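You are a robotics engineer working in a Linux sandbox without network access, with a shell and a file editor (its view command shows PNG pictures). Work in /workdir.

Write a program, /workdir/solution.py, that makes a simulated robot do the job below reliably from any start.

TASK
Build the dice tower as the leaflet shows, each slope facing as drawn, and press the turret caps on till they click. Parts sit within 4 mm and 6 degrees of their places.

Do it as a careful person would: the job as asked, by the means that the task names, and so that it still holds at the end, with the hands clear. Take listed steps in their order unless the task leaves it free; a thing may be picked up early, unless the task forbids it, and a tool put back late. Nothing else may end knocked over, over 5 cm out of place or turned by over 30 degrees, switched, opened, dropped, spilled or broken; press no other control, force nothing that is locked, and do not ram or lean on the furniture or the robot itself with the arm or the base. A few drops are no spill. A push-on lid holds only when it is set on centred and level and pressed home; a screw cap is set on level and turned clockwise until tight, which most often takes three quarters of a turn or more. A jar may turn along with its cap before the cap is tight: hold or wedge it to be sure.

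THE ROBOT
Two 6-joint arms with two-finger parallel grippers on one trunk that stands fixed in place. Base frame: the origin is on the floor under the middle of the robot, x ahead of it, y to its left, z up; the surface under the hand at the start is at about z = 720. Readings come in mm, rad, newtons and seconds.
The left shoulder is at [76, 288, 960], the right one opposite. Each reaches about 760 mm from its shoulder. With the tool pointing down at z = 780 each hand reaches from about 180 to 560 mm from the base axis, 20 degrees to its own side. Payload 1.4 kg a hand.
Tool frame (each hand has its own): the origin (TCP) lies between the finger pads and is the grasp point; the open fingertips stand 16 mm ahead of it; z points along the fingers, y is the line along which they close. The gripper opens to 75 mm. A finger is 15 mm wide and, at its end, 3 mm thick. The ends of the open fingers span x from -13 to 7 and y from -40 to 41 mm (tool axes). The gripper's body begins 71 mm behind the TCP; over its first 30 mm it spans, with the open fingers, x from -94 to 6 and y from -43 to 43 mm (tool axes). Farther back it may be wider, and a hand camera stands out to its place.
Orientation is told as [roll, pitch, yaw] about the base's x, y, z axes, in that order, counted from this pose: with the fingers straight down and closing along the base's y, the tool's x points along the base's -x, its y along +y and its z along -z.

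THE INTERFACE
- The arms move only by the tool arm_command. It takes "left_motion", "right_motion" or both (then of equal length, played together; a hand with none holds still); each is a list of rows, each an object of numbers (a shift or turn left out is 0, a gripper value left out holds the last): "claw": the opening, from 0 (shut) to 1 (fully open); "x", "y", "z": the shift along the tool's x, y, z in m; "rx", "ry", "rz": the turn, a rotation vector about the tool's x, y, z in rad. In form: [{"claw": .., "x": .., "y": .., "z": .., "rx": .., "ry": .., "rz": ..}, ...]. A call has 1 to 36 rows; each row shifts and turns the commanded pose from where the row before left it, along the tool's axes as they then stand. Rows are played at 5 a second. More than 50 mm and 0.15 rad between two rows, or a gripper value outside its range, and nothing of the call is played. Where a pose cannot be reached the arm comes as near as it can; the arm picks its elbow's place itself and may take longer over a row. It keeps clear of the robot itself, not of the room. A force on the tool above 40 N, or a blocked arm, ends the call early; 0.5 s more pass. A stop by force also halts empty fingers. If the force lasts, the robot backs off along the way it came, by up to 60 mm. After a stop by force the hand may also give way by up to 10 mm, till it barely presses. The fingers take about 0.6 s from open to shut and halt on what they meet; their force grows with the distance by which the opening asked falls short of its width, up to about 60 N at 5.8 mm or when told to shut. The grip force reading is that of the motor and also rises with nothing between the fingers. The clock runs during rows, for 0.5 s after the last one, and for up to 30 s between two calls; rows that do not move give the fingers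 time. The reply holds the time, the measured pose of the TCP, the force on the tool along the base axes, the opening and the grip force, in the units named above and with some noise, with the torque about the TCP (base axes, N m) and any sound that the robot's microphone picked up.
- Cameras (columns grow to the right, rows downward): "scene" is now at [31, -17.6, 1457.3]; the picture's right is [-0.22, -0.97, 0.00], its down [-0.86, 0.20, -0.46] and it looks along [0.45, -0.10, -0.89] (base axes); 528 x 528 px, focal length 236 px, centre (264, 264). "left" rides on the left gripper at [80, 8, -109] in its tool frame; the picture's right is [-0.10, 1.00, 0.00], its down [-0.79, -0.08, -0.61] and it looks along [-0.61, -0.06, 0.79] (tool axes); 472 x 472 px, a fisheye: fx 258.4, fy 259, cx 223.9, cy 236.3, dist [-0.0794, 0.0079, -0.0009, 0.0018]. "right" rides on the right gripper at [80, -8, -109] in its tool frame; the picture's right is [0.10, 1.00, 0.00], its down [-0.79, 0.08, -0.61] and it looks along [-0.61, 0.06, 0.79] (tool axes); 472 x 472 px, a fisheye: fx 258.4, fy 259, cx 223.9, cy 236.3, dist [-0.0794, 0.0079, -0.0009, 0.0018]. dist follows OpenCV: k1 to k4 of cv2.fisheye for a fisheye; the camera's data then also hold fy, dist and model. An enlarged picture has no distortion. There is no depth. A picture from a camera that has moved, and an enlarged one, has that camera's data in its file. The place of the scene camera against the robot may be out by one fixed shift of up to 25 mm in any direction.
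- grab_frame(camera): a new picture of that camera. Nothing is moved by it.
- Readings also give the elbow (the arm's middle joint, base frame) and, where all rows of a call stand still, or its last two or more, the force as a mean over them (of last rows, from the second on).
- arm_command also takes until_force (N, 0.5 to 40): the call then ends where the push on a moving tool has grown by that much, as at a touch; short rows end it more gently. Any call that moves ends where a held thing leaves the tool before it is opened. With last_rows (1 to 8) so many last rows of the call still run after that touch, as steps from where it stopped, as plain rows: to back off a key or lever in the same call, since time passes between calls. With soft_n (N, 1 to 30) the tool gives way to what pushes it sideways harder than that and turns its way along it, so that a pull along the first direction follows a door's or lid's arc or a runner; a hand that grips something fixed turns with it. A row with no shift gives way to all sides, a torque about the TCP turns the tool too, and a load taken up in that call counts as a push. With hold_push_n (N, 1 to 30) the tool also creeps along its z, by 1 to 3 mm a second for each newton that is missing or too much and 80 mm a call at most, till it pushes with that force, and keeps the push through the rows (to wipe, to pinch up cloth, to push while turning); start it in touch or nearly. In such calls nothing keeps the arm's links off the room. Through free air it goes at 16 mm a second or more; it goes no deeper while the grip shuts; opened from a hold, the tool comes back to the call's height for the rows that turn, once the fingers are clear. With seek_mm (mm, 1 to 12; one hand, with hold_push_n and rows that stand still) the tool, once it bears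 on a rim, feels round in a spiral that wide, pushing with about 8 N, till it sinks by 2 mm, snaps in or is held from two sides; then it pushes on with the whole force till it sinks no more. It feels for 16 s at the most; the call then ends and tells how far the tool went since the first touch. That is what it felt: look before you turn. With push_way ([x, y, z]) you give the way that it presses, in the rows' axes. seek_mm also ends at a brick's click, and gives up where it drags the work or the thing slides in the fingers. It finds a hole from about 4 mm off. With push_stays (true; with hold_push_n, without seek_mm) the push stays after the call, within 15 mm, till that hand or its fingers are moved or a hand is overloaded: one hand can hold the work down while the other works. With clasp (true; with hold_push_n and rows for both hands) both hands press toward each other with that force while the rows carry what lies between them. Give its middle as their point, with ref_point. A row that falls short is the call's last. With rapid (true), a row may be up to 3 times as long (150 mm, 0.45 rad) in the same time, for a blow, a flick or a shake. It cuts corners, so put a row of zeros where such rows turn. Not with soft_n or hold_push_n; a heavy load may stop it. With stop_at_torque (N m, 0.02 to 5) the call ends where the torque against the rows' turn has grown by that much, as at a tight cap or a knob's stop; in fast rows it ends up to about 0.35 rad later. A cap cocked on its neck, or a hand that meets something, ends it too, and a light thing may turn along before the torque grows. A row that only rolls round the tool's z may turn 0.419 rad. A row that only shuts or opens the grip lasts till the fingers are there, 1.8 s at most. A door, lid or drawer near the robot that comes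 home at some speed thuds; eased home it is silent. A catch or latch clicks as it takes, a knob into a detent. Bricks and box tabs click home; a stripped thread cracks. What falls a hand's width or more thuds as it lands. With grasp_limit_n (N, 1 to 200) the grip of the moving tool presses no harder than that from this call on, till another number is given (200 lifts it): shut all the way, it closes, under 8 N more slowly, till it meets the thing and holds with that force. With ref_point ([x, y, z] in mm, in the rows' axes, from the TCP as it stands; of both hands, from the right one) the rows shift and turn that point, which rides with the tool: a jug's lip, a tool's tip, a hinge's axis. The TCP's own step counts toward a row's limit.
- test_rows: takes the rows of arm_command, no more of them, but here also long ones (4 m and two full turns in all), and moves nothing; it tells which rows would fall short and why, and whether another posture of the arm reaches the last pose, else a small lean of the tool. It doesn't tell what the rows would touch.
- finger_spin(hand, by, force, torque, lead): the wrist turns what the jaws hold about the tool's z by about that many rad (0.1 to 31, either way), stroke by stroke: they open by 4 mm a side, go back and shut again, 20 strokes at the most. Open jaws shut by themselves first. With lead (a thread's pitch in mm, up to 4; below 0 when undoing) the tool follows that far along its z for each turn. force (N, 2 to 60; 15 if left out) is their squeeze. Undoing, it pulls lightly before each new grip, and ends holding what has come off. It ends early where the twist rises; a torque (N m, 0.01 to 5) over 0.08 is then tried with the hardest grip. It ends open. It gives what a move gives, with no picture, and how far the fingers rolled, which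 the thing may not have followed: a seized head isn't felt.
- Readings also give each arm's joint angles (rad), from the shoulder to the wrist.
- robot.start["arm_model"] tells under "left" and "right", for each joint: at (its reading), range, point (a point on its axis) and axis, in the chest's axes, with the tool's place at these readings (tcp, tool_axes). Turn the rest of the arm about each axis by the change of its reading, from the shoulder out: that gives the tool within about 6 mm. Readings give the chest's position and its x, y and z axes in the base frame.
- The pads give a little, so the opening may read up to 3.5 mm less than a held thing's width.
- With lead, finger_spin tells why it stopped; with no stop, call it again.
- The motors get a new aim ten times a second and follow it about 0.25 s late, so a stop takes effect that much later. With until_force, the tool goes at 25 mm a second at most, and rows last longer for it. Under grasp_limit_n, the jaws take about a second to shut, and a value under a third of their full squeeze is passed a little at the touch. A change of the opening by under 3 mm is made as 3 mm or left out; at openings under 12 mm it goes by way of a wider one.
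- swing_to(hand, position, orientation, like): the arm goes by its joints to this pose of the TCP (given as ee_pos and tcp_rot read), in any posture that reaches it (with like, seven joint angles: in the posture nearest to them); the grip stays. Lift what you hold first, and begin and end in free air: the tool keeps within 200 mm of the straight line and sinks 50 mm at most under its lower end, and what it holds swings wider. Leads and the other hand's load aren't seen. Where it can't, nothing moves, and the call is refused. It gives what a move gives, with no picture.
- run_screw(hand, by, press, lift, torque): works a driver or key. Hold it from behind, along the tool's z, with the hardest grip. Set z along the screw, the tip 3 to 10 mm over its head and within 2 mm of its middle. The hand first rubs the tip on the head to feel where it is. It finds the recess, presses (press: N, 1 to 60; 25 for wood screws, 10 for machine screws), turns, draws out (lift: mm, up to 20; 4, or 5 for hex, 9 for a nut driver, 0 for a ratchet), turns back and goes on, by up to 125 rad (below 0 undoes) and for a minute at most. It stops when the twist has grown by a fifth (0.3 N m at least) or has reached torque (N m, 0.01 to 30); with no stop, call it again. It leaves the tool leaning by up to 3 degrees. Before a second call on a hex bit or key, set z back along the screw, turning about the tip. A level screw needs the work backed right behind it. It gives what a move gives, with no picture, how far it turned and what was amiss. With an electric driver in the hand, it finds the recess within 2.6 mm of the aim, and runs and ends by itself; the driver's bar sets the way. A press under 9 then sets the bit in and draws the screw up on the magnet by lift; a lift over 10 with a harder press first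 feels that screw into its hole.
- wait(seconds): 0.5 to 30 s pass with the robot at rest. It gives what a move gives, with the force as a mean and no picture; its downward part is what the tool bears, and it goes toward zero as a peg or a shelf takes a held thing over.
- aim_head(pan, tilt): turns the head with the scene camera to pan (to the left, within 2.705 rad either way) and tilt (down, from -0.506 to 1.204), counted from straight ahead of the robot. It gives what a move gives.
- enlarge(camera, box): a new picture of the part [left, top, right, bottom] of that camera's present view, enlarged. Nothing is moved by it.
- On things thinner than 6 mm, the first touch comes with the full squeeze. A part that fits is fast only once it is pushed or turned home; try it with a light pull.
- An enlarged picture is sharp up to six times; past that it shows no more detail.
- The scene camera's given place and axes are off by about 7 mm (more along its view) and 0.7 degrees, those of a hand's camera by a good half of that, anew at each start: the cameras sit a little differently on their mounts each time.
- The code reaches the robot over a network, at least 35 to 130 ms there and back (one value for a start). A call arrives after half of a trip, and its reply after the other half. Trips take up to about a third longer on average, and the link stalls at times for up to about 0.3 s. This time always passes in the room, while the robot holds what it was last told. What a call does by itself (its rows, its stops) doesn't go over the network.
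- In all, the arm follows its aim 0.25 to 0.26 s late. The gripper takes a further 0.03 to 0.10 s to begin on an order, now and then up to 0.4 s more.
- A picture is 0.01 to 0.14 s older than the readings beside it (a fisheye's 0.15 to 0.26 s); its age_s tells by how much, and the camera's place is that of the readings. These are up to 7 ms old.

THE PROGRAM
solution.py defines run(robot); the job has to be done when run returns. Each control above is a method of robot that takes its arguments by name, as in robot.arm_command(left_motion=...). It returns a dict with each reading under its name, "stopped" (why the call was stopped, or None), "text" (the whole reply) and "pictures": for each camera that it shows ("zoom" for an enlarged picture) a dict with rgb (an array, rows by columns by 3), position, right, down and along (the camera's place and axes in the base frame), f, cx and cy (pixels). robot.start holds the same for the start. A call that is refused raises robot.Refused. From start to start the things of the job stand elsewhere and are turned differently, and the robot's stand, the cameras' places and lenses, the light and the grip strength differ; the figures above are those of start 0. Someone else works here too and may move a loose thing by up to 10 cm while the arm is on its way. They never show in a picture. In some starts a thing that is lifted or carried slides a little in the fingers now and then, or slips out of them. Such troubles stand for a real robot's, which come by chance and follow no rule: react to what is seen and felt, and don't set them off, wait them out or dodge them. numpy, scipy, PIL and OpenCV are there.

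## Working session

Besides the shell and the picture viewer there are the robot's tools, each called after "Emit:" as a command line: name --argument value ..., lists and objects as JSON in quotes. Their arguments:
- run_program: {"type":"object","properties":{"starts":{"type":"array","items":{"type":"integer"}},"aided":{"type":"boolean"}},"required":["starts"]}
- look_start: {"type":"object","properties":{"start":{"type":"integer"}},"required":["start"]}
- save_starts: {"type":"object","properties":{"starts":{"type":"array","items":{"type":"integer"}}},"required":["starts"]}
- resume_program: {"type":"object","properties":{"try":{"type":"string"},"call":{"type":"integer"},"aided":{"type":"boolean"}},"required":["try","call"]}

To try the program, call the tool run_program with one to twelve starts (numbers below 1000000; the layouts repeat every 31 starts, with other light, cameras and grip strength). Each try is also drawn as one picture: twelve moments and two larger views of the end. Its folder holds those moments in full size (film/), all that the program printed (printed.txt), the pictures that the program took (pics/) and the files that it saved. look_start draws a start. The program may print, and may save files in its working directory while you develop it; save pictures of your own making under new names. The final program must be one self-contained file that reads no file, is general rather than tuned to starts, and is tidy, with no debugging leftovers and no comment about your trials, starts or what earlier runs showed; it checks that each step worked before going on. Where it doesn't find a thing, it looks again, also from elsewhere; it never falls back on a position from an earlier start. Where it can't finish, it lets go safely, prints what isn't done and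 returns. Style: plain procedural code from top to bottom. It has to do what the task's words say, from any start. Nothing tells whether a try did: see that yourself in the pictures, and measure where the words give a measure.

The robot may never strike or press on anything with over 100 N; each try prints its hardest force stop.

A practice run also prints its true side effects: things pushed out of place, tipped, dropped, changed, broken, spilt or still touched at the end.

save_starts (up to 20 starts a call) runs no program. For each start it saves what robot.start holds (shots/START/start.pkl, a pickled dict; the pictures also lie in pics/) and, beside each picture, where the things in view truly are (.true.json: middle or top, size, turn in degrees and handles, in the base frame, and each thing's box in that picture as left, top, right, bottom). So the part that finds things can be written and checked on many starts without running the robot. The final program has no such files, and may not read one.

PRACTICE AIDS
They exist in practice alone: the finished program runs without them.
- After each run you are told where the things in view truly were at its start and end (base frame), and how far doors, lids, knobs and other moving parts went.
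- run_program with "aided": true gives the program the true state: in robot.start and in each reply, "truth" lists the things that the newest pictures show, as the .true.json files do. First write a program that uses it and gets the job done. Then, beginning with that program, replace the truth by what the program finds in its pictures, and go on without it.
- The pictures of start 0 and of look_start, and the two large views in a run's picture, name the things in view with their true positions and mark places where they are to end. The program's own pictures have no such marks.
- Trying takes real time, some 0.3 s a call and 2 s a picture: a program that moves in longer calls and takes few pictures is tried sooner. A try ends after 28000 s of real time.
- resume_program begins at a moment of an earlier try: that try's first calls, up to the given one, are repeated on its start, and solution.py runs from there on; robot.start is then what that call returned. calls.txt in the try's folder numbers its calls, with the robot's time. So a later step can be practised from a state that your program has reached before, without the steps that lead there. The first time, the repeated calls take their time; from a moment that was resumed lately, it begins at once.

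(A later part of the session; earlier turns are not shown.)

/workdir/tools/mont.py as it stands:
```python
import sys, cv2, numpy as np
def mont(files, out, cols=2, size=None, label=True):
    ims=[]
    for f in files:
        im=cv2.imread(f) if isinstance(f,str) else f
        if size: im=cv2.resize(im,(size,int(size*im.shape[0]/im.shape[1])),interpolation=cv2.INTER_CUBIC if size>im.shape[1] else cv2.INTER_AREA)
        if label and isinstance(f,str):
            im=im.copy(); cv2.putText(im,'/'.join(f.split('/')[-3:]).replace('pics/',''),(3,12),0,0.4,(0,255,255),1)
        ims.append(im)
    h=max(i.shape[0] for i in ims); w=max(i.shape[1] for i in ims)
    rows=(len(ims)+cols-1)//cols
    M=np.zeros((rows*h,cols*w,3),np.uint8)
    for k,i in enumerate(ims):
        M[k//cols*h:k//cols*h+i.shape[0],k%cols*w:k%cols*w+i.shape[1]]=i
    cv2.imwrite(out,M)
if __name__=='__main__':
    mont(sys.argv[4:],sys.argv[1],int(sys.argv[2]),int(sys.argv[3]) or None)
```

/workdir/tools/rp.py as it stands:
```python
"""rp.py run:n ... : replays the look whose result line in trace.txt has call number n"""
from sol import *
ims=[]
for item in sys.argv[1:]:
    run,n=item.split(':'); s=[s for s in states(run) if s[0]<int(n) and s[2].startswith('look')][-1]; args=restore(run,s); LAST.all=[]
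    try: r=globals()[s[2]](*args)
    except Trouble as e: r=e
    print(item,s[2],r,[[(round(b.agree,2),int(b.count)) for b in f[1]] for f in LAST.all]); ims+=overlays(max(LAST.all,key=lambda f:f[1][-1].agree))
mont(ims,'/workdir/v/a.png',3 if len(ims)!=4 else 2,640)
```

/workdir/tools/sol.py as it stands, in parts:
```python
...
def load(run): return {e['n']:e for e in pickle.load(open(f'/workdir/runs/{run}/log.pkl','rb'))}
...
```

```bash
cd /workdir && cat > /tmp/s2.py <<'E'
import pickle,numpy as np,sys
R=pickle.load(open(f'/workdir/runs/016_start1/readings.pkl','rb'))
T=[(r[0],r[2]) for r in R if r[1]=='truth']
print(len(T))
for n,t in (T[0],[x for x in T if x[0]<=866][-1]):
    print(n)
    for e in t: print('  ',{k:v for k,v in e.items() if k not in('box',)})
E
python3 /tmp/s2.py | cut -c1-260; tools/show 016_start1 828 860 230
```

```text
1268
1
   {'name': 'dice tower base', 'centre': [590.0, -96.0, 792.0], 'size': [248.0, 124.0, 145.0], 'yaw': -87.0, 'tilt': 0, 'foot_top_z': [720.0, 865.0]}
   {'name': 'dice ramp', 'centre': [419.0, -78.0, 742.0], 'size': [66.0, 58.0, 44.0], 'yaw': 4.0, 'tilt': 0, 'foot_top_z': [720.0, 764.0]}
   {'name': 'dice chute', 'centre': [575.0, 413.0, 742.0], 'size': [66.0, 58.0, 44.0], 'yaw': 43.0, 'tilt': 0, 'foot_top_z': [720.0, 764.0]}
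   {'name': 'dice chute', 'centre': [344.0, -202.0, 742.0], 'size': [66.0, 58.0, 44.0], 'yaw': 55.0, 'tilt': 0, 'foot_top_z': [720.0, 764.0]}
   {'name': 'corner post', 'centre': [366.0, -332.0, 813.0], 'size': [18.0, 18.0, 171.0], 'yaw': -100.0, 'tilt': 0, 'foot_top_z': [728.0, 899.0]}
   {'name': 'corner post', 'centre': [356.0, -386.0, 813.0], 'size': [18.0, 18.0, 171.0], 'yaw': -100.0, 'tilt': 0, 'foot_top_z': [728.0, 899.0]}
   {'name': 'corner post', 'centre': [346.0, -440.0, 813.0], 'size': [18.0, 18.0, 171.0], 'yaw': -100.0, 'tilt': 0, 'foot_top_z': [728.0, 899.0]}
   {'name': 'corner post', 'centre': [337.0, -495.0, 813.0], 'size': [18.0, 18.0, 171.0], 'yaw': -100.0, 'tilt': 0, 'foot_top_z': [728.0, 899.0]}
   {'name': 'wall panel', 'centre': [543.0, -364.0, 794.0], 'size': [80.0, 4.0, 133.0], 'yaw': -10.0, 'tilt': 0, 'foot_top_z': [728.0, 861.0]}
   {'name': 'wall panel', 'centre': [524.0, -472.0, 794.0], 'size': [80.0, 4.0, 133.0], 'yaw': -10.0, 'tilt': 0, 'foot_top_z': [728.0, 861.0]}
   {'name': 'gate panel', 'centre': [514.0, -526.0, 794.0], 'size': [80.0, 4.0, 133.0], 'yaw': -10.0, 'tilt': 0, 'foot_top_z': [728.0, 861.0]}
   {'name': 'window panel', 'centre': [533.0, -418.0, 794.0], 'size': [80.0, 4.0, 133.0], 'yaw': -10.0, 'tilt': 0, 'foot_top_z': [728.0, 861.0]}
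   {'name': 'tower crown', 'centre': [585.0, 124.0, 741.0], 'size': [116.0, 116.0, 26.0], 'yaw': -104.0, 'tilt': 0, 'foot_top_z': [728.0, 754.0]}
   {'name': 'end fence', 'centre': [423.0, -383.0, 745.0], 'size': [113.0, 6.0, 34.0], 'yaw': -100.0, 'tilt': 0, 'foot_top_z': [728.0, 762.0]}
   {'name': 'turret cap', 'centre': [313.0, 14.0, 731.0], 'size': [22.0, 22.0, 31.0], 'yaw': -174.0, 'tilt': 90, 'foot_top_z': [717.0, 744.0]}
   {'name': 'turret cap', 'centre': [420.0, 189.0, 739.0], 'size': [22.0, 22.0, 31.0], 'yaw': 144.0, 'tilt': 90, 'foot_top_z': [728.0, 750.0]}
866
   {'name': 'dice tower base', 'centre': [492.0, -63.0, 792.0], 'size': [248.0, 124.0, 145.0], 'yaw': -12.0, 'tilt': 0, 'foot_top_z': [720.0, 865.0]}
   {'name': 'dice ramp', 'centre': [431.0, -49.0, 765.0], 'size': [66.0, 58.0, 44.0], 'yaw': -13.0, 'tilt': 0, 'foot_top_z': [743.0, 787.0]}
   {'name': 'dice chute', 'centre': [432.0, -50.0, 853.0], 'size': [66.0, 58.0, 44.0], 'yaw': -12.0, 'tilt': 0, 'foot_top_z': [831.0, 875.0]}
   {'name': 'dice chute', 'centre': [431.0, -50.0, 809.0], 'size': [66.0, 58.0, 44.0], 'yaw': 166.0, 'tilt': 0, 'foot_top_z': [787.0, 831.0]}
   {'name': 'corner post', 'centre': [485.0, -15.0, 813.0], 'size': [18.0, 18.0, 171.0], 'yaw': -12.0, 'tilt': 0, 'foot_top_z': [728.0, 899.0]}
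   {'name': 'corner post', 'centre': [397.0, 4.0, 813.0], 'size': [18.0, 18.0, 171.0], 'yaw': -12.0, 'tilt': 0, 'foot_top_z': [728.0, 899.0]}
   {'name': 'corner post', 'centre': [466.0, -103.0, 813.0], 'size': [18.0, 18.0, 171.0], 'yaw': -103.0, 'tilt': 0, 'foot_top_z': [728.0, 899.0]}
   {'name': 'corner post', 'centre': [378.0, -84.0, 813.0], 'size': [18.0, 18.0, 171.0], 'yaw': 78.0, 'tilt': 0, 'foot_top_z': [728.0, 899.0]}
   {'name': 'wall panel', 'centre': [442.0, -6.0, 809.0], 'size': [80.0, 4.0, 133.0], 'yaw': -12.0, 'tilt': 0, 'foot_top_z': [743.0, 876.0]}
   {'name': 'wall panel', 'centre': [388.0, -39.0, 809.0], 'size': [80.0, 4.0, 133.0], 'yaw': 78.0, 'tilt': 0, 'foot_top_z': [743.0, 876.0]}
   {'name': 'gate panel', 'centre': [475.0, -59.0, 809.0], 'size': [80.0, 4.0, 133.0], 'yaw': 77.0, 'tilt': 0, 'foot_top_z': [743.0, 876.0]}
   {'name': 'window panel', 'centre': [422.0, -94.0, 809.0], 'size': [80.0, 4.0, 133.0], 'yaw': -12.0, 'tilt': 0, 'foot_top_z': [743.0, 876.0]}
   {'name': 'tower crown', 'centre': [432.0, -49.0, 891.0], 'size': [116.0, 116.0, 26.0], 'yaw': -102.0, 'tilt': 0, 'foot_top_z': [878.0, 904.0]}
   {'name': 'end fence', 'centre': [423.0, -383.0, 745.0], 'size': [113.0, 6.0, 34.0], 'yaw': -100.0, 'tilt': 0, 'foot_top_z': [728.0, 762.0]}
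   {'name': 'turret cap', 'centre': [313.0, 14.0, 731.0], 'size': [22.0, 22.0, 31.0], 'yaw': -174.0, 'tilt': 90, 'foot_top_z': [717.0, 744.0]}
   {'name': 'turret cap', 'centre': [421.0, 192.0, 739.0], 'size': [22.0, 22.0, 31.0], 'yaw': 54.0, 'tilt': 90, 'foot_top_z': [725.0, 752.0]}
 832 1511.5 = line_up 1.52 in 12
 835 1511.5 = look_at_work 86/574 70/27 85/852 89/541 82/1132 89/18 85/157 93/194 83/135 97/36 95/310 0/0 84/2173 d [0.1 0.0 -0.2][0.1 -0.1 0.0] in base [1.9 -0.8 182.8 -1.9 1.2 89.7] vs truth [-6.2 2.2 1.0]
 841 1523.7 = line_up 0.73 in 6
 842 1525.7 lower_to left step11 0
 845 1531.1 = push_on [1.3 1.3 -6.0] z 915.1 F[0.5 -1.7 5.1]
 846 1532.7 = push_on [-1.3 1.3 -6.0] z 914.3 F[-0.4 -1.0 6.9]
 847 1534.3 = push_on [-1.3 -1.3 -6.0] z 915.0 F[0.1 -0.1 4.7]
 848 1535.9 = push_on [1.3 -1.3 -6.0] z 914.8 F[-0.5 0.3 1.6]
 850 1539.3 = push_on [0.0 1.8 -8.0] z 914.4 F[0.6 -2.0 8.3]
 851 1541.0 = push_on [-1.8 0.0 -8.0] z 914.1 F[1.5 -2.2 8.7]
 852 1542.5 = push_on [-0.0 -1.8 -8.0] z 914.2 F[-1.2 0.6 3.7]
 853 1544.2 = push_on [1.8 -0.0 -8.0] z 914.3 F[-0.9 0.0 4.7]
 853 1544.2 = lower_to True h 1.0
 854 1545.8 = push_on [0.0 0.0 -6.0] z 914.8 F[1.3 -2.5 7.0]
 854 1545.8 let_go left 65
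 856 1549.0 = set_fingers 20.5 -> 21.0
 860 1551.4 = look_at_work 79/643 77/128 85/702 86/454 83/978 0/0 100/36 98/66 0/0 95/55 95/483 0/0 84/2274 d [-0.8 -2.2 0.9][-0.2 0.6 0.3] in base [-0.1 0.9 158.3 0.3 -0.2 90.0] vs truth [-7.0 1.5 -0.2]
 860 1551.4 RAISE build_in Trouble('the crown does not sit right')
 860 1551.4 back_off left
```

```bash
cd /workdir && tools/show 016_start9 36 62 330; echo; tools/show 016_start8 56 83 250; echo;  tools/show 016_start8 350 372 250; cd tools; python3 rp.py 016_start9:52 016_start8:72 016_start8:361 016_start4:199 016_start8:267 016_start8:105 2>&1 | cut -c1-250
```

```text
 37 83.0 = sight_base True
 39 89.0 = sight_base True
 41 93.2 = sight_base True
 43 103.4 = calibrate_arms [-28 7 -14 -38 -0 -31] [-41 -2 6 30 5 37]
 49 103.4 = search_table post@[334 -246 728 3 0] post@[337 -301 728 3 0] post@[341 -356 728 3 0] post@[344 -410 728 3 0] wall@[514 -235 728 3 0] window@[517 -290 728 3 0] wall@[520 -345 728 3 0] gate@[523 -400 728 3 0] fence@[401 -282 728 93 0] crown@[523 224 728 -2 0] chute@[342 25 720 37 0] chute@[333 366 728 -142 0] ramp@[602
 49 103.4 ready_base 
 49 103.4 = plan_hop left grasp[0 0 26 58] T[342 25 754 0] place[386 517 720 18] T[386 517 754 0] q[-0.66 0.77 1.70 0.67 -0.00 -1.30][0.56 0.87 1.51 0.76 0.00 0.25]
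 49 103.4 take left chute@[342 25 720 37 0] grasp[0 0 26 58] T[342 25 754 0]
 50 121.0 = set_fingers 75.0 -> 74.9
 52 127.1 = look_at_part False q 0.00 [0.0 0.0 0.0][0.0 0.0 0.0] tilt 0.0 vs truth [6.4 -10.1 0.0]
 52 127.1 RAISE take Trouble('the chute is not where it was')
 52 127.1 back_off left
 52 127.1 back_off right
 52 127.1 survey 
 59 133.8 = search_table post@[334 -246 728 3 0] post@[337 -301 728 3 0] post@[341 -356 728 3 0] post@[344 -410 728 3 0] wall@[514 -235 728 3 0] window@[517 -290 728 3 0] wall@[520 -345 728 3 0] gate@[523 -400 728 3 0] fence@[401 -282 728 93 0] crown@[523 224 728 -2 0] chute@[342 25 720 37 0] chute@[333 366 728 -142 0] ramp@[602
 59 133.8 ready_base 
 59 133.8 = plan_hop left grasp[0 0 26 58] T[342 25 754 0] place[346 515 720 1] T[346 515 754 0] q[-0.66 0.77 1.70 0.67 -0.00 -1.30][0.58 0.75 1.75 0.65 0.00 0.57]
 59 133.8 take left chute@[342 25 720 37 0] grasp[0 0 26 58] T[342 25 754 0]
 60 139.1 = set_fingers 75.0 -> 74.9
 62 145.5 = look_at_part False q 0.00 [0.0 0.0 0.0][0.0 0.0 0.0] tilt 0.0 vs truth [6.4 -10.1 0.0]
 62 145.5 RAISE take Trouble('the chute is not where it was')
 62 145.5 back_off left
 62 145.5 back_off right
 62 145.5 survey 

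 57 139.6 = line_up 1.22 in 2
 58 141.2 = set_fingers 0.0 -> 57.6
 60 143.7 = look_at_part True q 0.88 [-0.4 -0.4 1.5][0.2 -0.3 -0.1] tilt 0.4 vs truth [6.7 -1.9 2.6]
 60 143.7 set_down left place[436 281 728 -7] T[432 282 761 30]
 62 149.1 = look_at_part True q 0.86 [-0.0 0.0 0.0][0.1 -0.0 0.0] tilt 1.0 vs truth [10.4 3.0 -1.8]
 63 151.4 = line_up 0.94 in 0
 64 153.5 let_go left 55
 66 156.6 = set_fingers 67.1 -> 67.6
 68 158.8 = look_at_part True q 0.89 [0.2 -0.3 -0.4][0.5 0.7 -0.1] tilt 0.4 vs truth [9.9 2.2 -2.5]
 68 158.8 ready_base 
 68 158.8 = plan_hop right grasp[80 -57 20 10] T[517 -166 748 0] place[380 -150 720 -13] T[446 -223 748 0] q[0.19 1.00 1.29 0.86 0.00 1.76][0.16 0.88 1.52 0.74 0.00 0.38]
 69 163.8 take right base@[574 -86 720 -90 0] grasp[80 -57 20 10] T[517 -166 748 0]
 70 165.4 = set_fingers 30.0 -> 30.4
 72 171.6 = look_at_part False q 0.00 [0.0 0.0 0.0][0.0 0.0 0.0] tilt 0.0 vs truth [7.9 -0.7 0.5]
 72 171.6 RAISE take Trouble('the base is not where it was')
 72 171.6 back_off left
 72 171.6 back_off right
 73 173.1 = set_fingers 38.4 -> 38.4
 73 173.1 survey 
 80 179.3 = search_table post@[358 -342 728 -1 0] post@[356 -397 728 -1 0] post@[355 -452 728 -1 0] post@[354 -507 728 -1 0] wall@[538 -346 728 -1 0] window@[536 -401 728 -1 0] wall@[535 -456 728 -1 0] gate@[534 -511 728 -1 0] fence@[422 -383 728 89 
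 80 179.3 ready_base 
 80 179.3 = plan_hop right grasp[80 -57 20 10] T[518 -166 748 0] place[380 -150 720 -13] T[446 -223 748 0] q[0.19 1.00 1.29 0.86 -0.00 1.76][0.16 0.88 1.52 0.74 0.00 0.38]
 80 179.3 take right base@[574 -86 720 -90 0] grasp[80 -57 20 10] T[518 -166 748 0]
 81 183.8 = set_fingers 30.0 -> 30.4
 83 191.0 = look_at_part False q 0.00 [0.0 0.0 0.0][0.0 0.0 0.0] tilt 0.0 vs truth [8.4 -0.8 0.5]
 83 191.0 RAISE take Trouble('the base is not where it was')
 83 191.0 back_off left
 83 191.0 back_off right

 350 650.8 = lower_to True h 0.3
 351 652.4 = push_on [0.0 0.0 -6.0] z 865.2 F[0.6 -2.2 6.7]
 351 652.4 let_go left 52.00
 353 655.5 = set_fingers 67.0 -> 67.3
 357 657.6 = look_at_work 91/391 91/263 85/375 90/563 d [0.8 0.6 0.8][-0.4 -0.8 -1.3] in base [-0.4 0.9 111.0 -0.2 -0.8 -1.4] vs truth [7.2 -0.7 1.6]
 357 657.6 do_step step3
 357 657.6 = plan_hop right grasp[0 0 120 18] T[356 -342 856 10] place[436 -117 729 -13] T[436 -118 857 10] q[-0.13 0.22 2.08 0.67 -0.02 -0.11][0.48 0.64 1.45 0.94 -0.14 -0.87]
 358 666.0 take right post@[358 -342 728 -1 0] grasp[0 0 120 18] T[356 -342 856 10]
 359 668.0 = set_fingers 38.0 -> 38.0
 361 672.2 = look_at_part False q 0.00 [0.0 0.0 0.0][0.0 0.0 0.0] tilt 0.0 vs truth [6.7 0.4 0.5]
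 361 672.2 RAISE take Trouble('the post is not where it was')
 361 672.2 back_off left
 361 672.2 back_off right
 362 673.7 = set_fingers 46.0 -> 46.0
 362 673.7 survey 
 369 678.5 = search_table post@[358 -342 728 -1 0] post@[356 -397 728 -1 0] post@[355 -452 728 -1 0] post@[354 -507 728 -1 0] wall@[538 -346 728 -1 0] window@[536 -401 728 -1 0] wall@[535 -456 728 -1 0] gate@[534 -511 728 -1 0] fence@[422 -383 728 89
 369 678.5 do_step step3
 369 678.5 = plan_hop right grasp[0 0 120 18] T[356 -342 856 10] place[436 -115 728 -13] T[437 -117 856 10] q[-0.13 0.22 2.08 0.67 -0.02 -0.11][0.48 0.64 1.45 0.94 -0.14 -0.87]
 369 678.5 take right post@[358 -342 728 -1 0] grasp[0 0 120 18] T[356 -342 856 10]
 370 681.7 = set_fingers 38.0 -> 38.0
 372 685.3 = look_at_part False q 0.00 [0.0 0.0 0.0][0.0 0.0 0.0] tilt 0.0 vs truth [6.7 0.4 0.5]
 372 685.3 RAISE take Trouble('the post is not where it was')
 372 685.3 back_off left
 372 685.3 back_off right
016_start9:52 look_at_part False [[(0.0, 0)], [(0.0, 0)], [(0.0, 0)], [(0.0, 0)], [(0.0, 0)], [(0.0, 0)], [(0.0, 0)], [(0.0, 0)], [(0.0, 0)], [(0.0, 0)], [(0.0, 0)], [(0.0, 0)]]
016_start8:72 look_at_part False [[(0.0, 0)], [(0.0, 0)], [(0.0, 0)]]
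016_start8:361 look_at_part False [[(0.0, 0)], [(0.0, 0)]]
016_start4:199 look_at_part False [[(np.float64(0.3), 348)], [(np.float64(0.27), 344)], [(np.float64(0.29), 235)], [(np.float64(0.29), 235)], [(np.float64(0.34), 343)], [(np.float64(0.4), 343)], [(np.float64(0.41), 235)], [(np.float64(0.41), 235)]]
016_start8:267 look_at_part False [[(0.0, 0)], [(0.0, 0)], [(0.0, 0)], [(0.0, 0)], [(0.0, 0)], [(0.0, 0)], [(0.0, 0)], [(0.0, 0)], [(0.0, 0)], [(0.0, 0)], [(0.0, 0)], [(0.0, 0)]]
016_start8:105 look_at_part False [[(np.float64(0.46), 784)], [(np.float64(0.42), 705)]]
```

View /workdir/v/a.png

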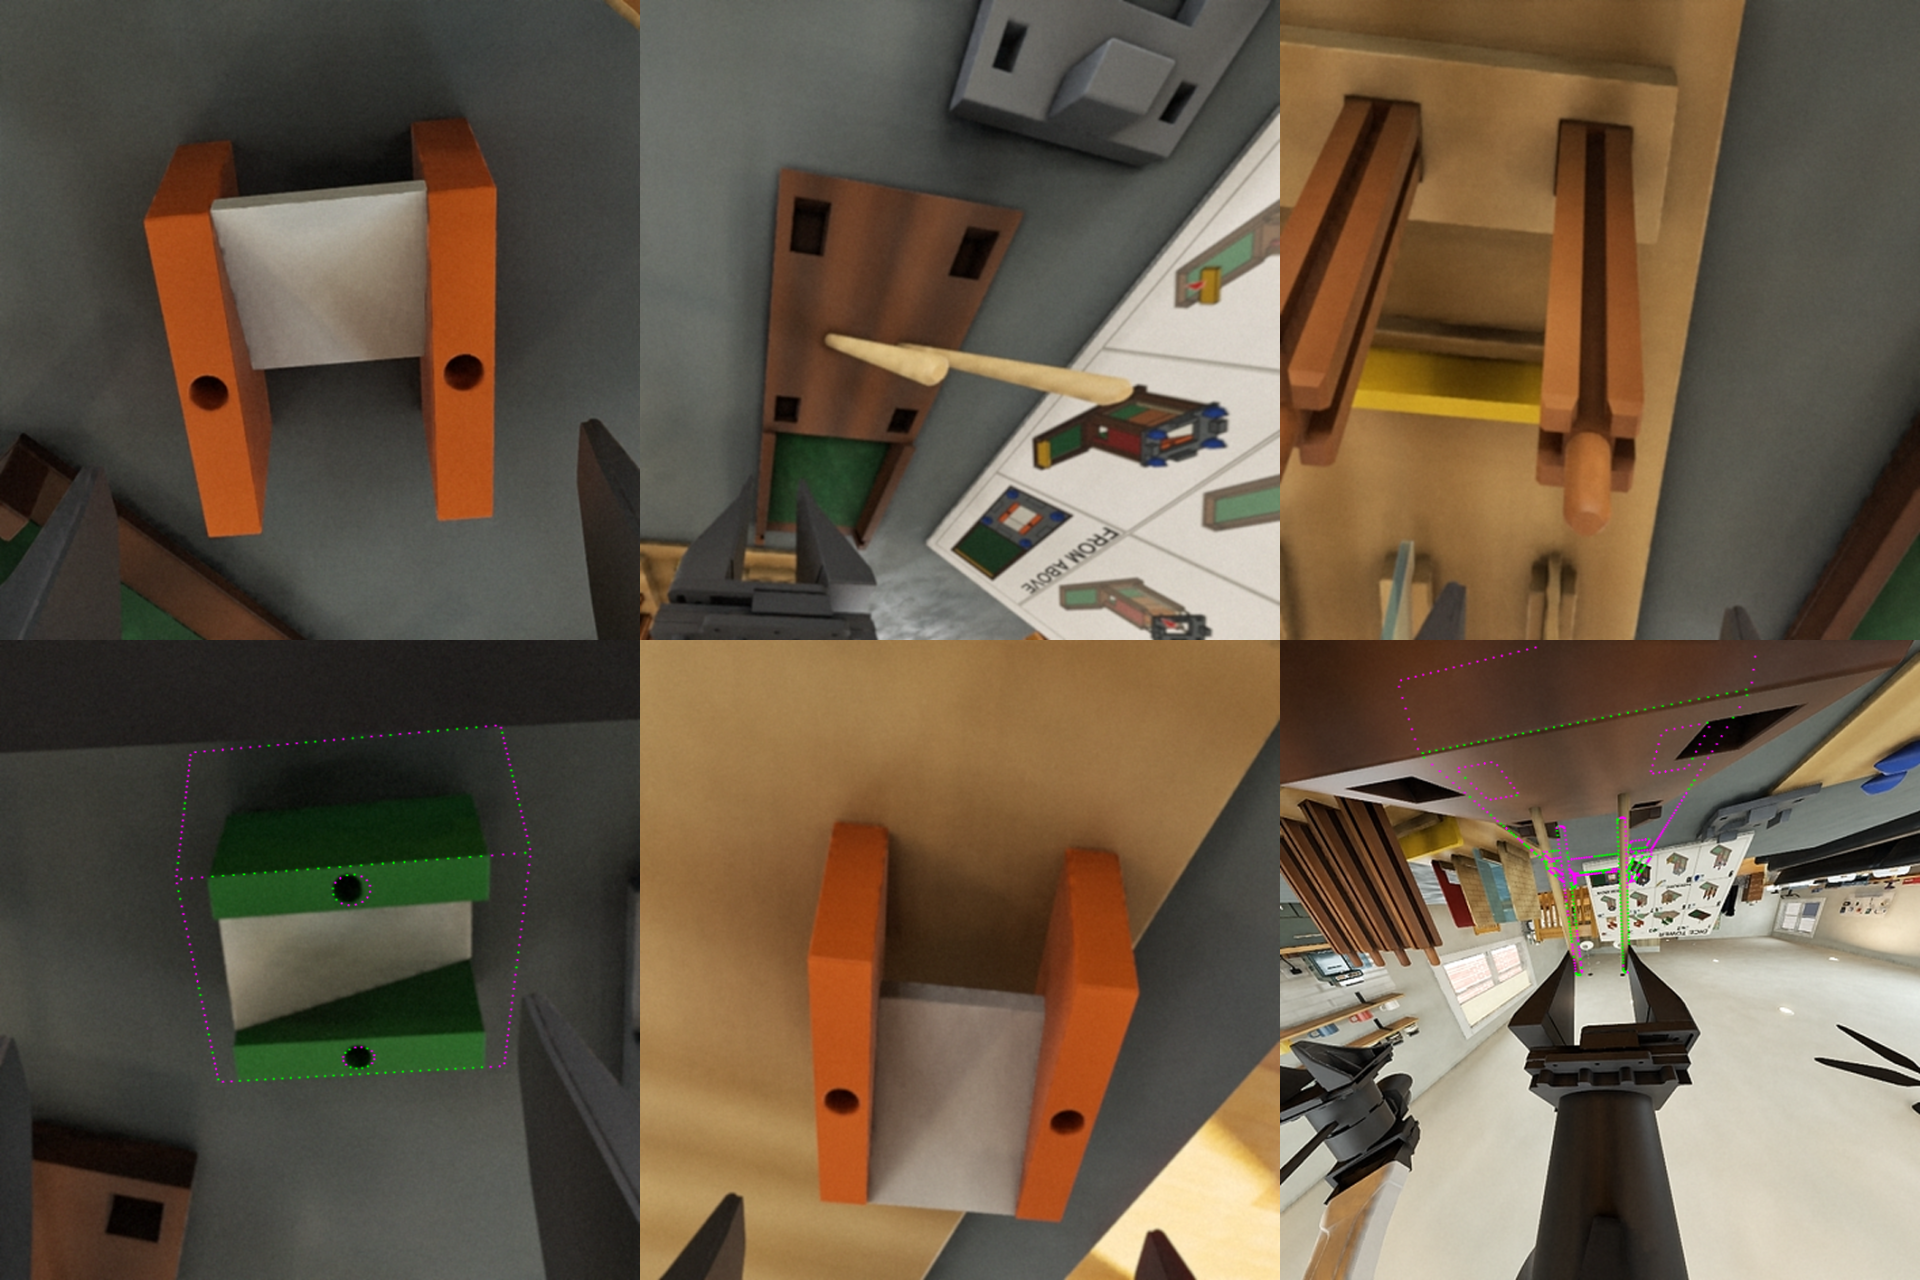

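```bash
cd /workdir && tools/show 016_start4 183 210 900 | sed 's/post@\[[^]]*\] //g; s/wall@\[[^]]*\] //g; s/cap@\[[^]]*\] //g'; echo; tools/show 016_start8 88 165 250 | grep -v search_table; cat tools/sol.py; cat tools/ed.py
```

```text
 183 380.5 RAISE take Trouble('the right arm was stopped: stopped in row 9 (right hand): the held thing left the tool; the commanded pose is now the measured one')
 183 380.5 back_off left
 184 382.1 = set_fingers 27.8 -> 27.8
 184 382.1 back_off right
 185 382.1 = look_at_part False q 0.24 [0.0 0.0 0.0][0.0 0.0 0.0] tilt 0.5 vs truth [1.9 -27.4 55.5]
 186 384.1 = set_fingers 13.0 -> 13.0
 188 387.7 survey 
 196 398.3 = search_table window@[443 -311 728 -1 0] gate@[441 -421 728 -1 0] fence@[329 -293 728 89 0] crown@[285 193 728 9 0] chute@[536 134 720 -54 0] chute@[227 397 728 148 0] ramp@[222 46 779 93 13] cap@[357 335 728 -140 1]
 196 398.3 do_step step0
 196 398.3 = plan_hop left grasp[0 24 28 66] T[206 47 819 4] place[540 460 720 38] T[525 480 756 10] q[-0.89 0.34 2.11 0.67 0.07 -0.94][0.34 1.12 0.99 0.98 0.17 1.25]
 196 398.3 take left ramp@[222 46 779 93 13] grasp[0 24 28 66] T[206 47 819 4]
 197 406.9 = set_fingers 75.0 -> 74.8
 199 413.1 = look_at_part False q 0.35 [0.0 0.0 0.0][0.0 0.0 0.0] tilt 13.0 vs truth [-18.8 1.5 58.4]
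 199 413.1 RAISE take Trouble('the ramp is not where it was')
 199 413.1 back_off left
 199 413.1 back_off right
 200 415.4 = set_fingers 21.0 -> 21.0
 200 415.4 survey 
 207 421.8 = search_table window@[443 -311 728 -1 0] gate@[441 -421 728 -1 0] fence@[329 -293 728 89 0] crown@[285 193 728 9 0] chute@[536 134 720 -54 0] chute@[227 397 728 148 0] ramp@[222 46 779 93 13] cap@[357 335 728 -140 1]
 207 421.8 do_step step0
 207 421.8 = plan_hop left grasp[0 24 28 66] T[206 47 819 4] place[530 362 720 87] T[505 363 756 10] q[-0.89 0.34 2.11 0.67 0.07 -0.94][0.13 0.92 1.39 0.66 0.03 0.18]
 207 421.8 take left ramp@[222 46 779 93 13] grasp[0 24 28 66] T[206 47 819 4]
 208 428.1 = set_fingers 75.0 -> 74.8
 210 434.4 = look_at_part False q 0.30 [0.0 0.0 0.0][0.0 0.0 0.0] tilt 13.0 vs truth [-18.8 1.5 58.4]
 210 434.4 RAISE take Trouble('the ramp is not where it was')
 210 434.4 back_off left
 210 434.4 back_off right

 91 199.7 ready_base 
 91 199.7 = plan_hop left grasp[0 0 123 53] T[574 -78 846 70] place[380 -150 720 -13] T[373 -148 846 70] q[-0.43 1.20 0.87 0.21 1.02 0.63][-1.17 0.76 1.78 -0.41 -0.87 -0.45]
 91 199.7 take left base@[574 -86 720 -90 0] grasp[0 0 123 53] T[574 -78 846 70]
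 92 204.8 = set_fingers 73.0 -> 72.5
 94 212.7 = look_at_part True q 0.81 [-0.0 -0.7 -0.5][-0.5 -0.5 0.1] tilt 0.7 vs truth [7.7 -0.9 0.6]
 95 214.5 = line_up 2.17 in 1
 97 217.1 = look_at_part True q 0.76 [-0.2 1.2 -0.3][-0.1 0.0 -0.0] tilt 0.8 vs truth [7.5 0.5 0.5]
 99 220.6 = line_up 1.05 in 2
 100 222.1 = set_fingers 0.0 -> 52.6
 102 224.9 = look_at_part True q 0.75 [-1.1 -2.3 1.0][-1.0 0.2 -0.1] tilt 0.7 vs truth [8.5 -0.4 4.3]
 102 224.9 set_down left place[380 -150 720 -13] T[373 -148 846 70]
 105 235.0 = look_at_part False q 0.34 [0.0 0.0 0.0][0.0 0.0 0.0] tilt 1.5 vs truth [31.3 -6.8 24.0]
 105 235.0 RAISE set_down Trouble('the base is not in the fingers as it was')
 105 235.0 back_off left
 106 235.0 = look_at_part False q 0.38 [0.0 0.0 0.0][0.0 0.0 0.0] tilt 1.5 vs truth [31.3 -6.8 24.0]
 107 237.1 = set_fingers 60.6 -> 60.6
 109 240.6 back_off right
 110 242.0 = set_fingers 46.4 -> 46.4
 110 242.0 survey 
 118 250.7 find_tower 
 118 250.7 ready_base 
 118 250.7 = plan_hop left grasp[80 57 20 10] T[418 -100 747 30] place[380 -150 720 -13] T[467 -111 747 30] q[-0.89 1.03 1.26 0.43 -0.32 -0.60][-0.84 1.22 0.89 0.60 -0.29 -0.55]
 118 250.7 take left base@[331 -139 720 -13 0] grasp[80 57 20 10] T[418 -100 747 30]
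 119 257.0 = set_fingers 30.0 -> 29.6
 121 264.7 = look_at_part True q 0.86 [-1.5 -1.0 0.3][-0.2 0.0 -0.0] tilt 0.2 vs truth [6.3 -0.8 0.9]
 122 266.4 = line_up 1.25 in 1
 124 268.6 = look_at_part True q 0.78 [-1.2 -0.7 0.4][-0.1 -0.0 -0.1] tilt 0.2 vs truth [5.1 -1.5 1.3]
 130 278.1 = line_up 0.94 in 6
 132 279.8 = look_at_part True q 0.79 [-0.0 -0.2 0.1][-0.0 -0.0 -0.0] tilt 0.3 vs truth [5.0 -1.7 1.4]
 133 281.6 = line_up 1.16 in 1
 134 283.1 = set_fingers 0.0 -> 9.8
 135 285.3 !! {'stopped': 'stopped in row 9 (left hand): the held thing left the tool; the commanded pose is now the measured one', 'stopped in row 9 (left hand)': 'the held thing left the tool; the commanded pose 
 136 286.1 RAISE take Trouble('the left arm was stopped: stopped in row 9 (left hand): the held thing left the tool; the commanded pose is now the measured one')
 136 286.1 back_off left
 137 286.1 = look_at_part False q 0.37 [0.0 0.0 0.0][0.0 0.0 0.0] tilt 8.6 vs truth [10.0 -29.8 110.1]
 138 288.0 = set_fingers 13.0 -> 13.0
 140 291.5 back_off right
 141 293.0 = set_fingers 54.4 -> 54.3
 141 293.0 survey 
 148 300.8 find_tower 
 148 300.8 ready_base 
 148 300.8 = plan_hop right grasp[80 -57 20 10] T[408 -203 748 0] place[380 -150 720 -13] T[446 -223 748 0] q[0.22 0.78 1.72 0.64 -0.00 0.43][0.16 0.88 1.52 0.74 0.00 0.38]
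 148 300.8 take right base@[341 -131 720 -12 0] grasp[80 -57 20 10] T[408 -203 748 0]
 149 307.3 = set_fingers 30.0 -> 30.4
 151 313.9 = look_at_part False q 0.00 [0.0 0.0 0.0][0.0 0.0 0.0] tilt 0.0 vs truth [7.6 0.1 0.5]
 151 313.9 RAISE take Trouble('the base is not where it was')
 151 313.9 back_off left
 152 315.8 = set_fingers 21.0 -> 21.1
 152 315.8 back_off right
 153 317.4 = set_fingers 38.4 -> 38.4
 153 317.4 survey 
 160 323.7 ready_base 
 160 323.7 = plan_hop left grasp[80 57 20 10] T[427 -91 747 30] place[380 -150 720 -13] T[467 -111 747 30] q[-0.87 1.02 1.27 0.42 -0.31 -0.60][-0.84 1.22 0.89 0.60 -0.29 -0.55]
 160 323.7 take left base@[341 -131 720 -12 0] grasp[80 57 20 10] T[427 -91 747 30]
 161 328.3 = set_fingers 30.0 -> 30.0
 163 335.9 = look_at_part True q 0.87 [-1.8 -1.3 0.6][-0.2 0.1 -0.0] tilt 0.2 vs truth [5.9 -1.0 1.0]
 164 337.8 = line_up 1.18 in 1
import os; os.environ['OPENBLAS_NUM_THREADS']='1'
import glob,pickle,time,sys,json
for _f in sorted(glob.glob('/workdir/src/[0-9]*.py')): exec(compile(open(_f).read(),_f,'exec'))
from mont import mont
np.set_printoptions(linewidth=200,suppress=True,precision=2)
def load(run): return {e['n']:e for e in pickle.load(open(f'/workdir/runs/{run}/log.pkl','rb'))}
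def pic(e): return list(e['r']['pictures'].values())[0]
def draw(v,bodies,screens=(),scale=1,crop=None,im=None):
    if im is None: im=cv2.resize(np.ascontiguousarray(v.rgb[:,:,::-1]),None,fx=scale,fy=scale,interpolation=cv2.INTER_CUBIC)
    U=[]
    for b in bodies:
        i=seen_edges(v,b,[*bodies,*screens])
        if not len(i): continue
        u,n,_,_=trace(v,b,i); d,s=nearest_edge(v,u,n,2); U.append(u)
        for p,dd,ss in zip((u+.5)*scale-.5,d,s):
            cv2.circle(im,(int(round(p[0]*8)),int(round(p[1]*8))),5,(0,255,0) if abs(dd)<0.9 and ss>0.03 else (255,0,255),-1,cv2.LINE_AA,3)
    if crop and U:
        U=np.vstack(U)*scale; lo=np.maximum(U.min(0)-crop,0).astype(int); hi=(U.max(0)+crop).astype(int); im=im[lo[1]:hi[1],lo[0]:hi[0]]
    return im
NAMES={'dice tower base':'base','dice ramp':'ramp','dice chute':'chute','corner post':'post','wall panel':'wall','window panel':'window','gate panel':'gate','tower crown':'crown','end fence':'fence','turret cap':'cap'}
def true_pose(t):
    k=NAMES[t['name']]; return k,shift(*t['centre'])@turn(Z,np.radians(t['yaw']))@shift(*-KINDS[k].model.middle)
def mosaic(L):
    T=[pic(e) for e in L.values() if e['tag']=='tile']; lo=np.min([(-t['cx'],-t['cy']) for t in T],0); hi=np.max([(528-t['cx'],528-t['cy']) for t in T],0)
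    im=np.zeros((int(hi[1]-lo[1])+1,int(hi[0]-lo[0])+1,3),np.uint8)
    for t in T:
        M=np.array([[1,0,-t['cx']-lo[0]],[0,1,-t['cy']-lo[1]]]); cv2.warpAffine(t['rgb'],M,im.shape[1::-1],im,cv2.INTER_CUBIC,cv2.BORDER_TRANSPARENT)
    return {**T[0],'rgb':im,'cx':-lo[0],'cy':-lo[1]}
def load_world(st):
    d=pickle.load(open(f'/workdir/shots/world{st}.pkl','rb')); world.__dict__.update(d); world.things=[new_thing(t.kind,t.pose) for t in d['things']]+[new_thing('mast',shift(0,0,700))]
    world.arms=[new_arm('left',1),new_arm('right',-1)]; world.dice=np.random.default_rng(0)
    for a in world.arms: a.reading=np.array([0.9*a.side,0.3,1.4,1.3,0,0]); a.mount=shift(80,8*a.side,-109)
    if not hasattr(world,'grasps'): world.grasps={k:grasps_of(k) for k in HOLDS}
def unflat(x, seen):
    if x[0] == 'R':
        if x[2] not in seen: seen[x[2]] = Record(); seen[x[2]].__dict__.update({k: unflat(v, seen) for k, v in x[1].items()})
        return seen[x[2]]
    if x[0] in 'LT': return (list if x[0] == 'L' else tuple)(unflat(v, seen) for v in x[1])
    return x[1]
def states(run):
    out=[]
    with open(f'/workdir/runs/{run}/states.pkl','rb') as f:
        while True:
            try: out.append(pickle.load(f))
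            except EOFError: return out
class Replay:
    def __init__(s,run,n): s.run=run; s.n=n
    def enlarge(s,**k):
        s.n+=1; return {'pictures':{'zoom':saved_pic(s.run,s.n)}}
def saved_pic(run,n):
    calls=[int(l.split()[0]) for l in open(f'/workdir/runs/{run}/calls.txt') if 'enlarge' in l]
    files=sorted(glob.glob(f'/workdir/runs/{run}/pics/*_zoom.png'),key=lambda f:int(os.path.basename(f).split('_')[0]))
    p=files[calls.index(n)-len(calls)][:-4]; c=json.load(open(p+'.json')); c['rgb']=cv2.imread(p+'.png')[:,:,::-1].copy(); return c
def restore(run,s):
    w,args=unflat(s[4],{}); world.__dict__.update(w.__dict__); world.robot=Replay(run,s[0]); world.lenses=pickle.load(open(f'/workdir/runs/{run}/lenses.pkl','rb'))
    if not hasattr(world,'grasps'): world.grasps={k:grasps_of(k) for k in HOLDS}
    return args
def state_at(run,n,name): return [s for s in states(run) if s[0]==n and s[2]==name][-1]
import builtins
LAST=Record(fit=None)
_fit0=fit
def fit(views,bodies,screens=(),*a,**k):
    _fit0(views,bodies,screens,*a,**k); LAST.fit=(views,bodies,screens); LAST.all=getattr(LAST,'all',[])[-30:]+[LAST.fit]
def overlays(f=None,scale=1.5):
    views,bodies,screens=f or LAST.fit; return [draw(v,bodies,screens,scale) for v in views]
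def sub(f,a,b,n=1):
    import glob
    f=glob.glob('/workdir/src/%s*.py'%f)[0] if len(f)<3 else f
    s=open(f).read(); assert s.count(a)>=1,(f,a); assert n==0 or s.count(a)==n,(f,a,s.count(a)); open(f,'w').write(s.replace(a,b))
def func(f,name,new):
    import glob,re
    f=glob.glob('/workdir/src/%s*.py'%f)[0]; s=open(f).read()
    m=re.search(r'^def %s\(.*?(?=^\S|\Z)'%name,s,re.S|re.M); m=re.search(r'^def %s\(.*?(?=\n\n\n|\n\Z)'%name,s,re.S|re.M); assert m,name
    s=s[:m.start()]+new.strip('\n')+s[m.end():] if new.strip() else s[:m.start()]+s[m.end()+3:]
    open(f,'w').write(s)
```

```bash
cd /workdir && grep -n "do_step\|RAISE\|!!.*thud\|stopped" runs/016_start2/trace.txt | sed 's/^[0-9]*://; s/  */ /g' | cut -c1-260 | awk '$1>=560' | head -40; tools/show 016_start2 632 660 200 | grep -v search_table; tools/show 016_start2 960 972 300
```

```text
 589 972.3 do_step step6
 632 1054.4 RAISE build_in Trouble('the post does not sit right')
 642 1072.7 do_step step6
 646 1078.8 RAISE take Trouble('the post is not where it was')
 655 1083.1 do_step step6
 821 1319.0 do_step step7
 895 1431.2 do_step step8
 952 1517.8 do_step step9
 970 1552.3 !! {'stopped': 'stopped in row 7 (left hand): the arm was blocked (forearm on something outside); the commanded pose is now the measured one', 'the left forearm leant on something, up to 46 N': '', 'hard
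 971 1553.1 RAISE post_watch Trouble('the left arm was stopped: stopped in row 7 (left hand): the arm was blocked (forearm on something outside); the commanded pose is now the measured one')
 981 1567.6 do_step step9
1034 1650.5 RAISE look_at_work Trouble('the tower is not where it was')
1045 1669.1 do_step step9
1119 1802.5 RAISE look_at_work Trouble('the tower is not where it was')
1133 1828.0 do_step step9
1133 1828.0 RAISE plan_hop Trouble('no way to take the window')
1145 1843.8 do_step step9
1145 1843.8 RAISE plan_hop Trouble('no way to take the window')
1153 1848.2 do_step step9
1153 1848.2 RAISE plan_hop Trouble('no way to take the window')
1161 1852.7 do_step step9
1534 2443.4 RAISE hover_at Trouble('the window is not in the fingers as it was')
 632 1054.4 = look_at_work 81/726 80/736 82/646 80/921 94/333 93/751 79/294 86/967 d [0.3 1.5 2.3][0.2 -0.4 1.0] in base [-44.9 -44.9 11.1 0.0 0.0 -179.4] vs truth [-1.5 3.2 3.5]
 632 1054.4 RAISE build_in Trouble('the post does not sit right')
 632 1054.4 back_off left
 632 1054.4 back_off right
 633 1057.0 = set_fingers 35.2 -> 35.1
 633 1057.0 survey 
 642 1072.7 do_step step6
 642 1072.7 = plan_hop left grasp[0 0 138 18] T[333 -138 877 30] place[331 -145 728 -13] T[332 -141 873 30] q[-0.95 0.80 1.13 0.85 0.38 0.76][-0.95 0.81 1.14 0.83 0.39 0.78]
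 642 1072.7 take left post@[331 -141 732 168 1] grasp[0 0 138 18] T[333 -138 877 30]
 643 1076.2 = set_fingers 38.0 -> 38.1
 644 1077.0 !! {9: 'left hand out of reach, approached as far as the arm can: row 1 (row 1: joint 4 at its end (1 is at the shoulder); short by 25.0 mm and 0.052 rad)'}
 646 1078.8 = look_at_part False q 0.00 [0.0 0.0 0.0][0.0 0.0 0.0] tilt 0.5 vs truth [-2.5 3.2 4.5]
 646 1078.8 RAISE take Trouble('the post is not where it was')
 646 1078.8 back_off left
 647 1080.4 = set_fingers 46.1 -> 46.1
 647 1080.4 back_off right
 648 1082.0 = set_fingers 43.1 -> 43.3
 648 1082.0 survey 
 649 1083.1 !! {9: 'left hand out of reach, approached as far as the arm can: row 3 (row 3: joint 4 at its end (1 is at the shoulder); short by 20.0 mm and 0.07 rad)'}
 655 1083.1 do_step step6
 655 1083.1 = plan_hop right grasp[0 0 120 18] T[331 -147 858 40] place[331 -145 728 -13] T[330 -150 854 40] q[0.30 0.04 2.37 0.34 -0.60 -0.93][0.30 0.04 2.38 0.31 -0.59 -0.92]
 656 1087.1 take right post@[331 -141 732 168 1] grasp[0 0 120 18] T[331 -147 858 40]
 657 1088.5 = set_fingers 38.0 -> 38.2
 659 1095.9 = look_at_part True q 0.84 [0.8 -1.7 0.7][0.3 -0.1 -0.9] tilt 0.7 vs truth [-1.9 1.0 5.2]
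 660 1097.7 = line_up 0.92 in 1
 963 1536.5 = line_up 1.28 in 4
 964 1538.1 = set_fingers 0.0 -> 3.2
 966 1540.6 = look_at_part True q 0.87 [1.7 -0.4 1.3][-0.1 -0.7 0.5] tilt 1.2 vs truth [2.3 1.7 1.8]
 966 1540.6 build_in right place[381 -154 744 -10] T[379 -155 869 20]
 968 1548.2 = look_at_part True q 0.79 [-2.1 0.3 -5.3][0.1 0.7 -0.3] tilt 0.9 vs truth [-2.1 -0.0 0.7]
 968 1548.2 post_watch right step9
 970 1552.3 !! {'stopped': 'stopped in row 7 (left hand): the arm was blocked (forearm on something outside); the commanded pose is now the measured one', 'the left forearm leant on something, up to 46 N': '', 'hard
 971 1553.1 !! {'the left forearm leant on something, up to 15 N': '', 'hardest press of base, trunk or arm so far': '45 N', 'stops so far': 1, 17: 'the left forearm leant on something, up to 15 N', 22: 'stops so fa
 971 1553.1 RAISE post_watch Trouble('the left arm was stopped: stopped in row 7 (left hand): the arm was blocked (forearm on something outside); the commanded pose is now the measured one')
 971 1553.1 back_off left
 972 1554.7 = set_fingers 54.1 -> 54.0
 972 1554.7 back_off right
```

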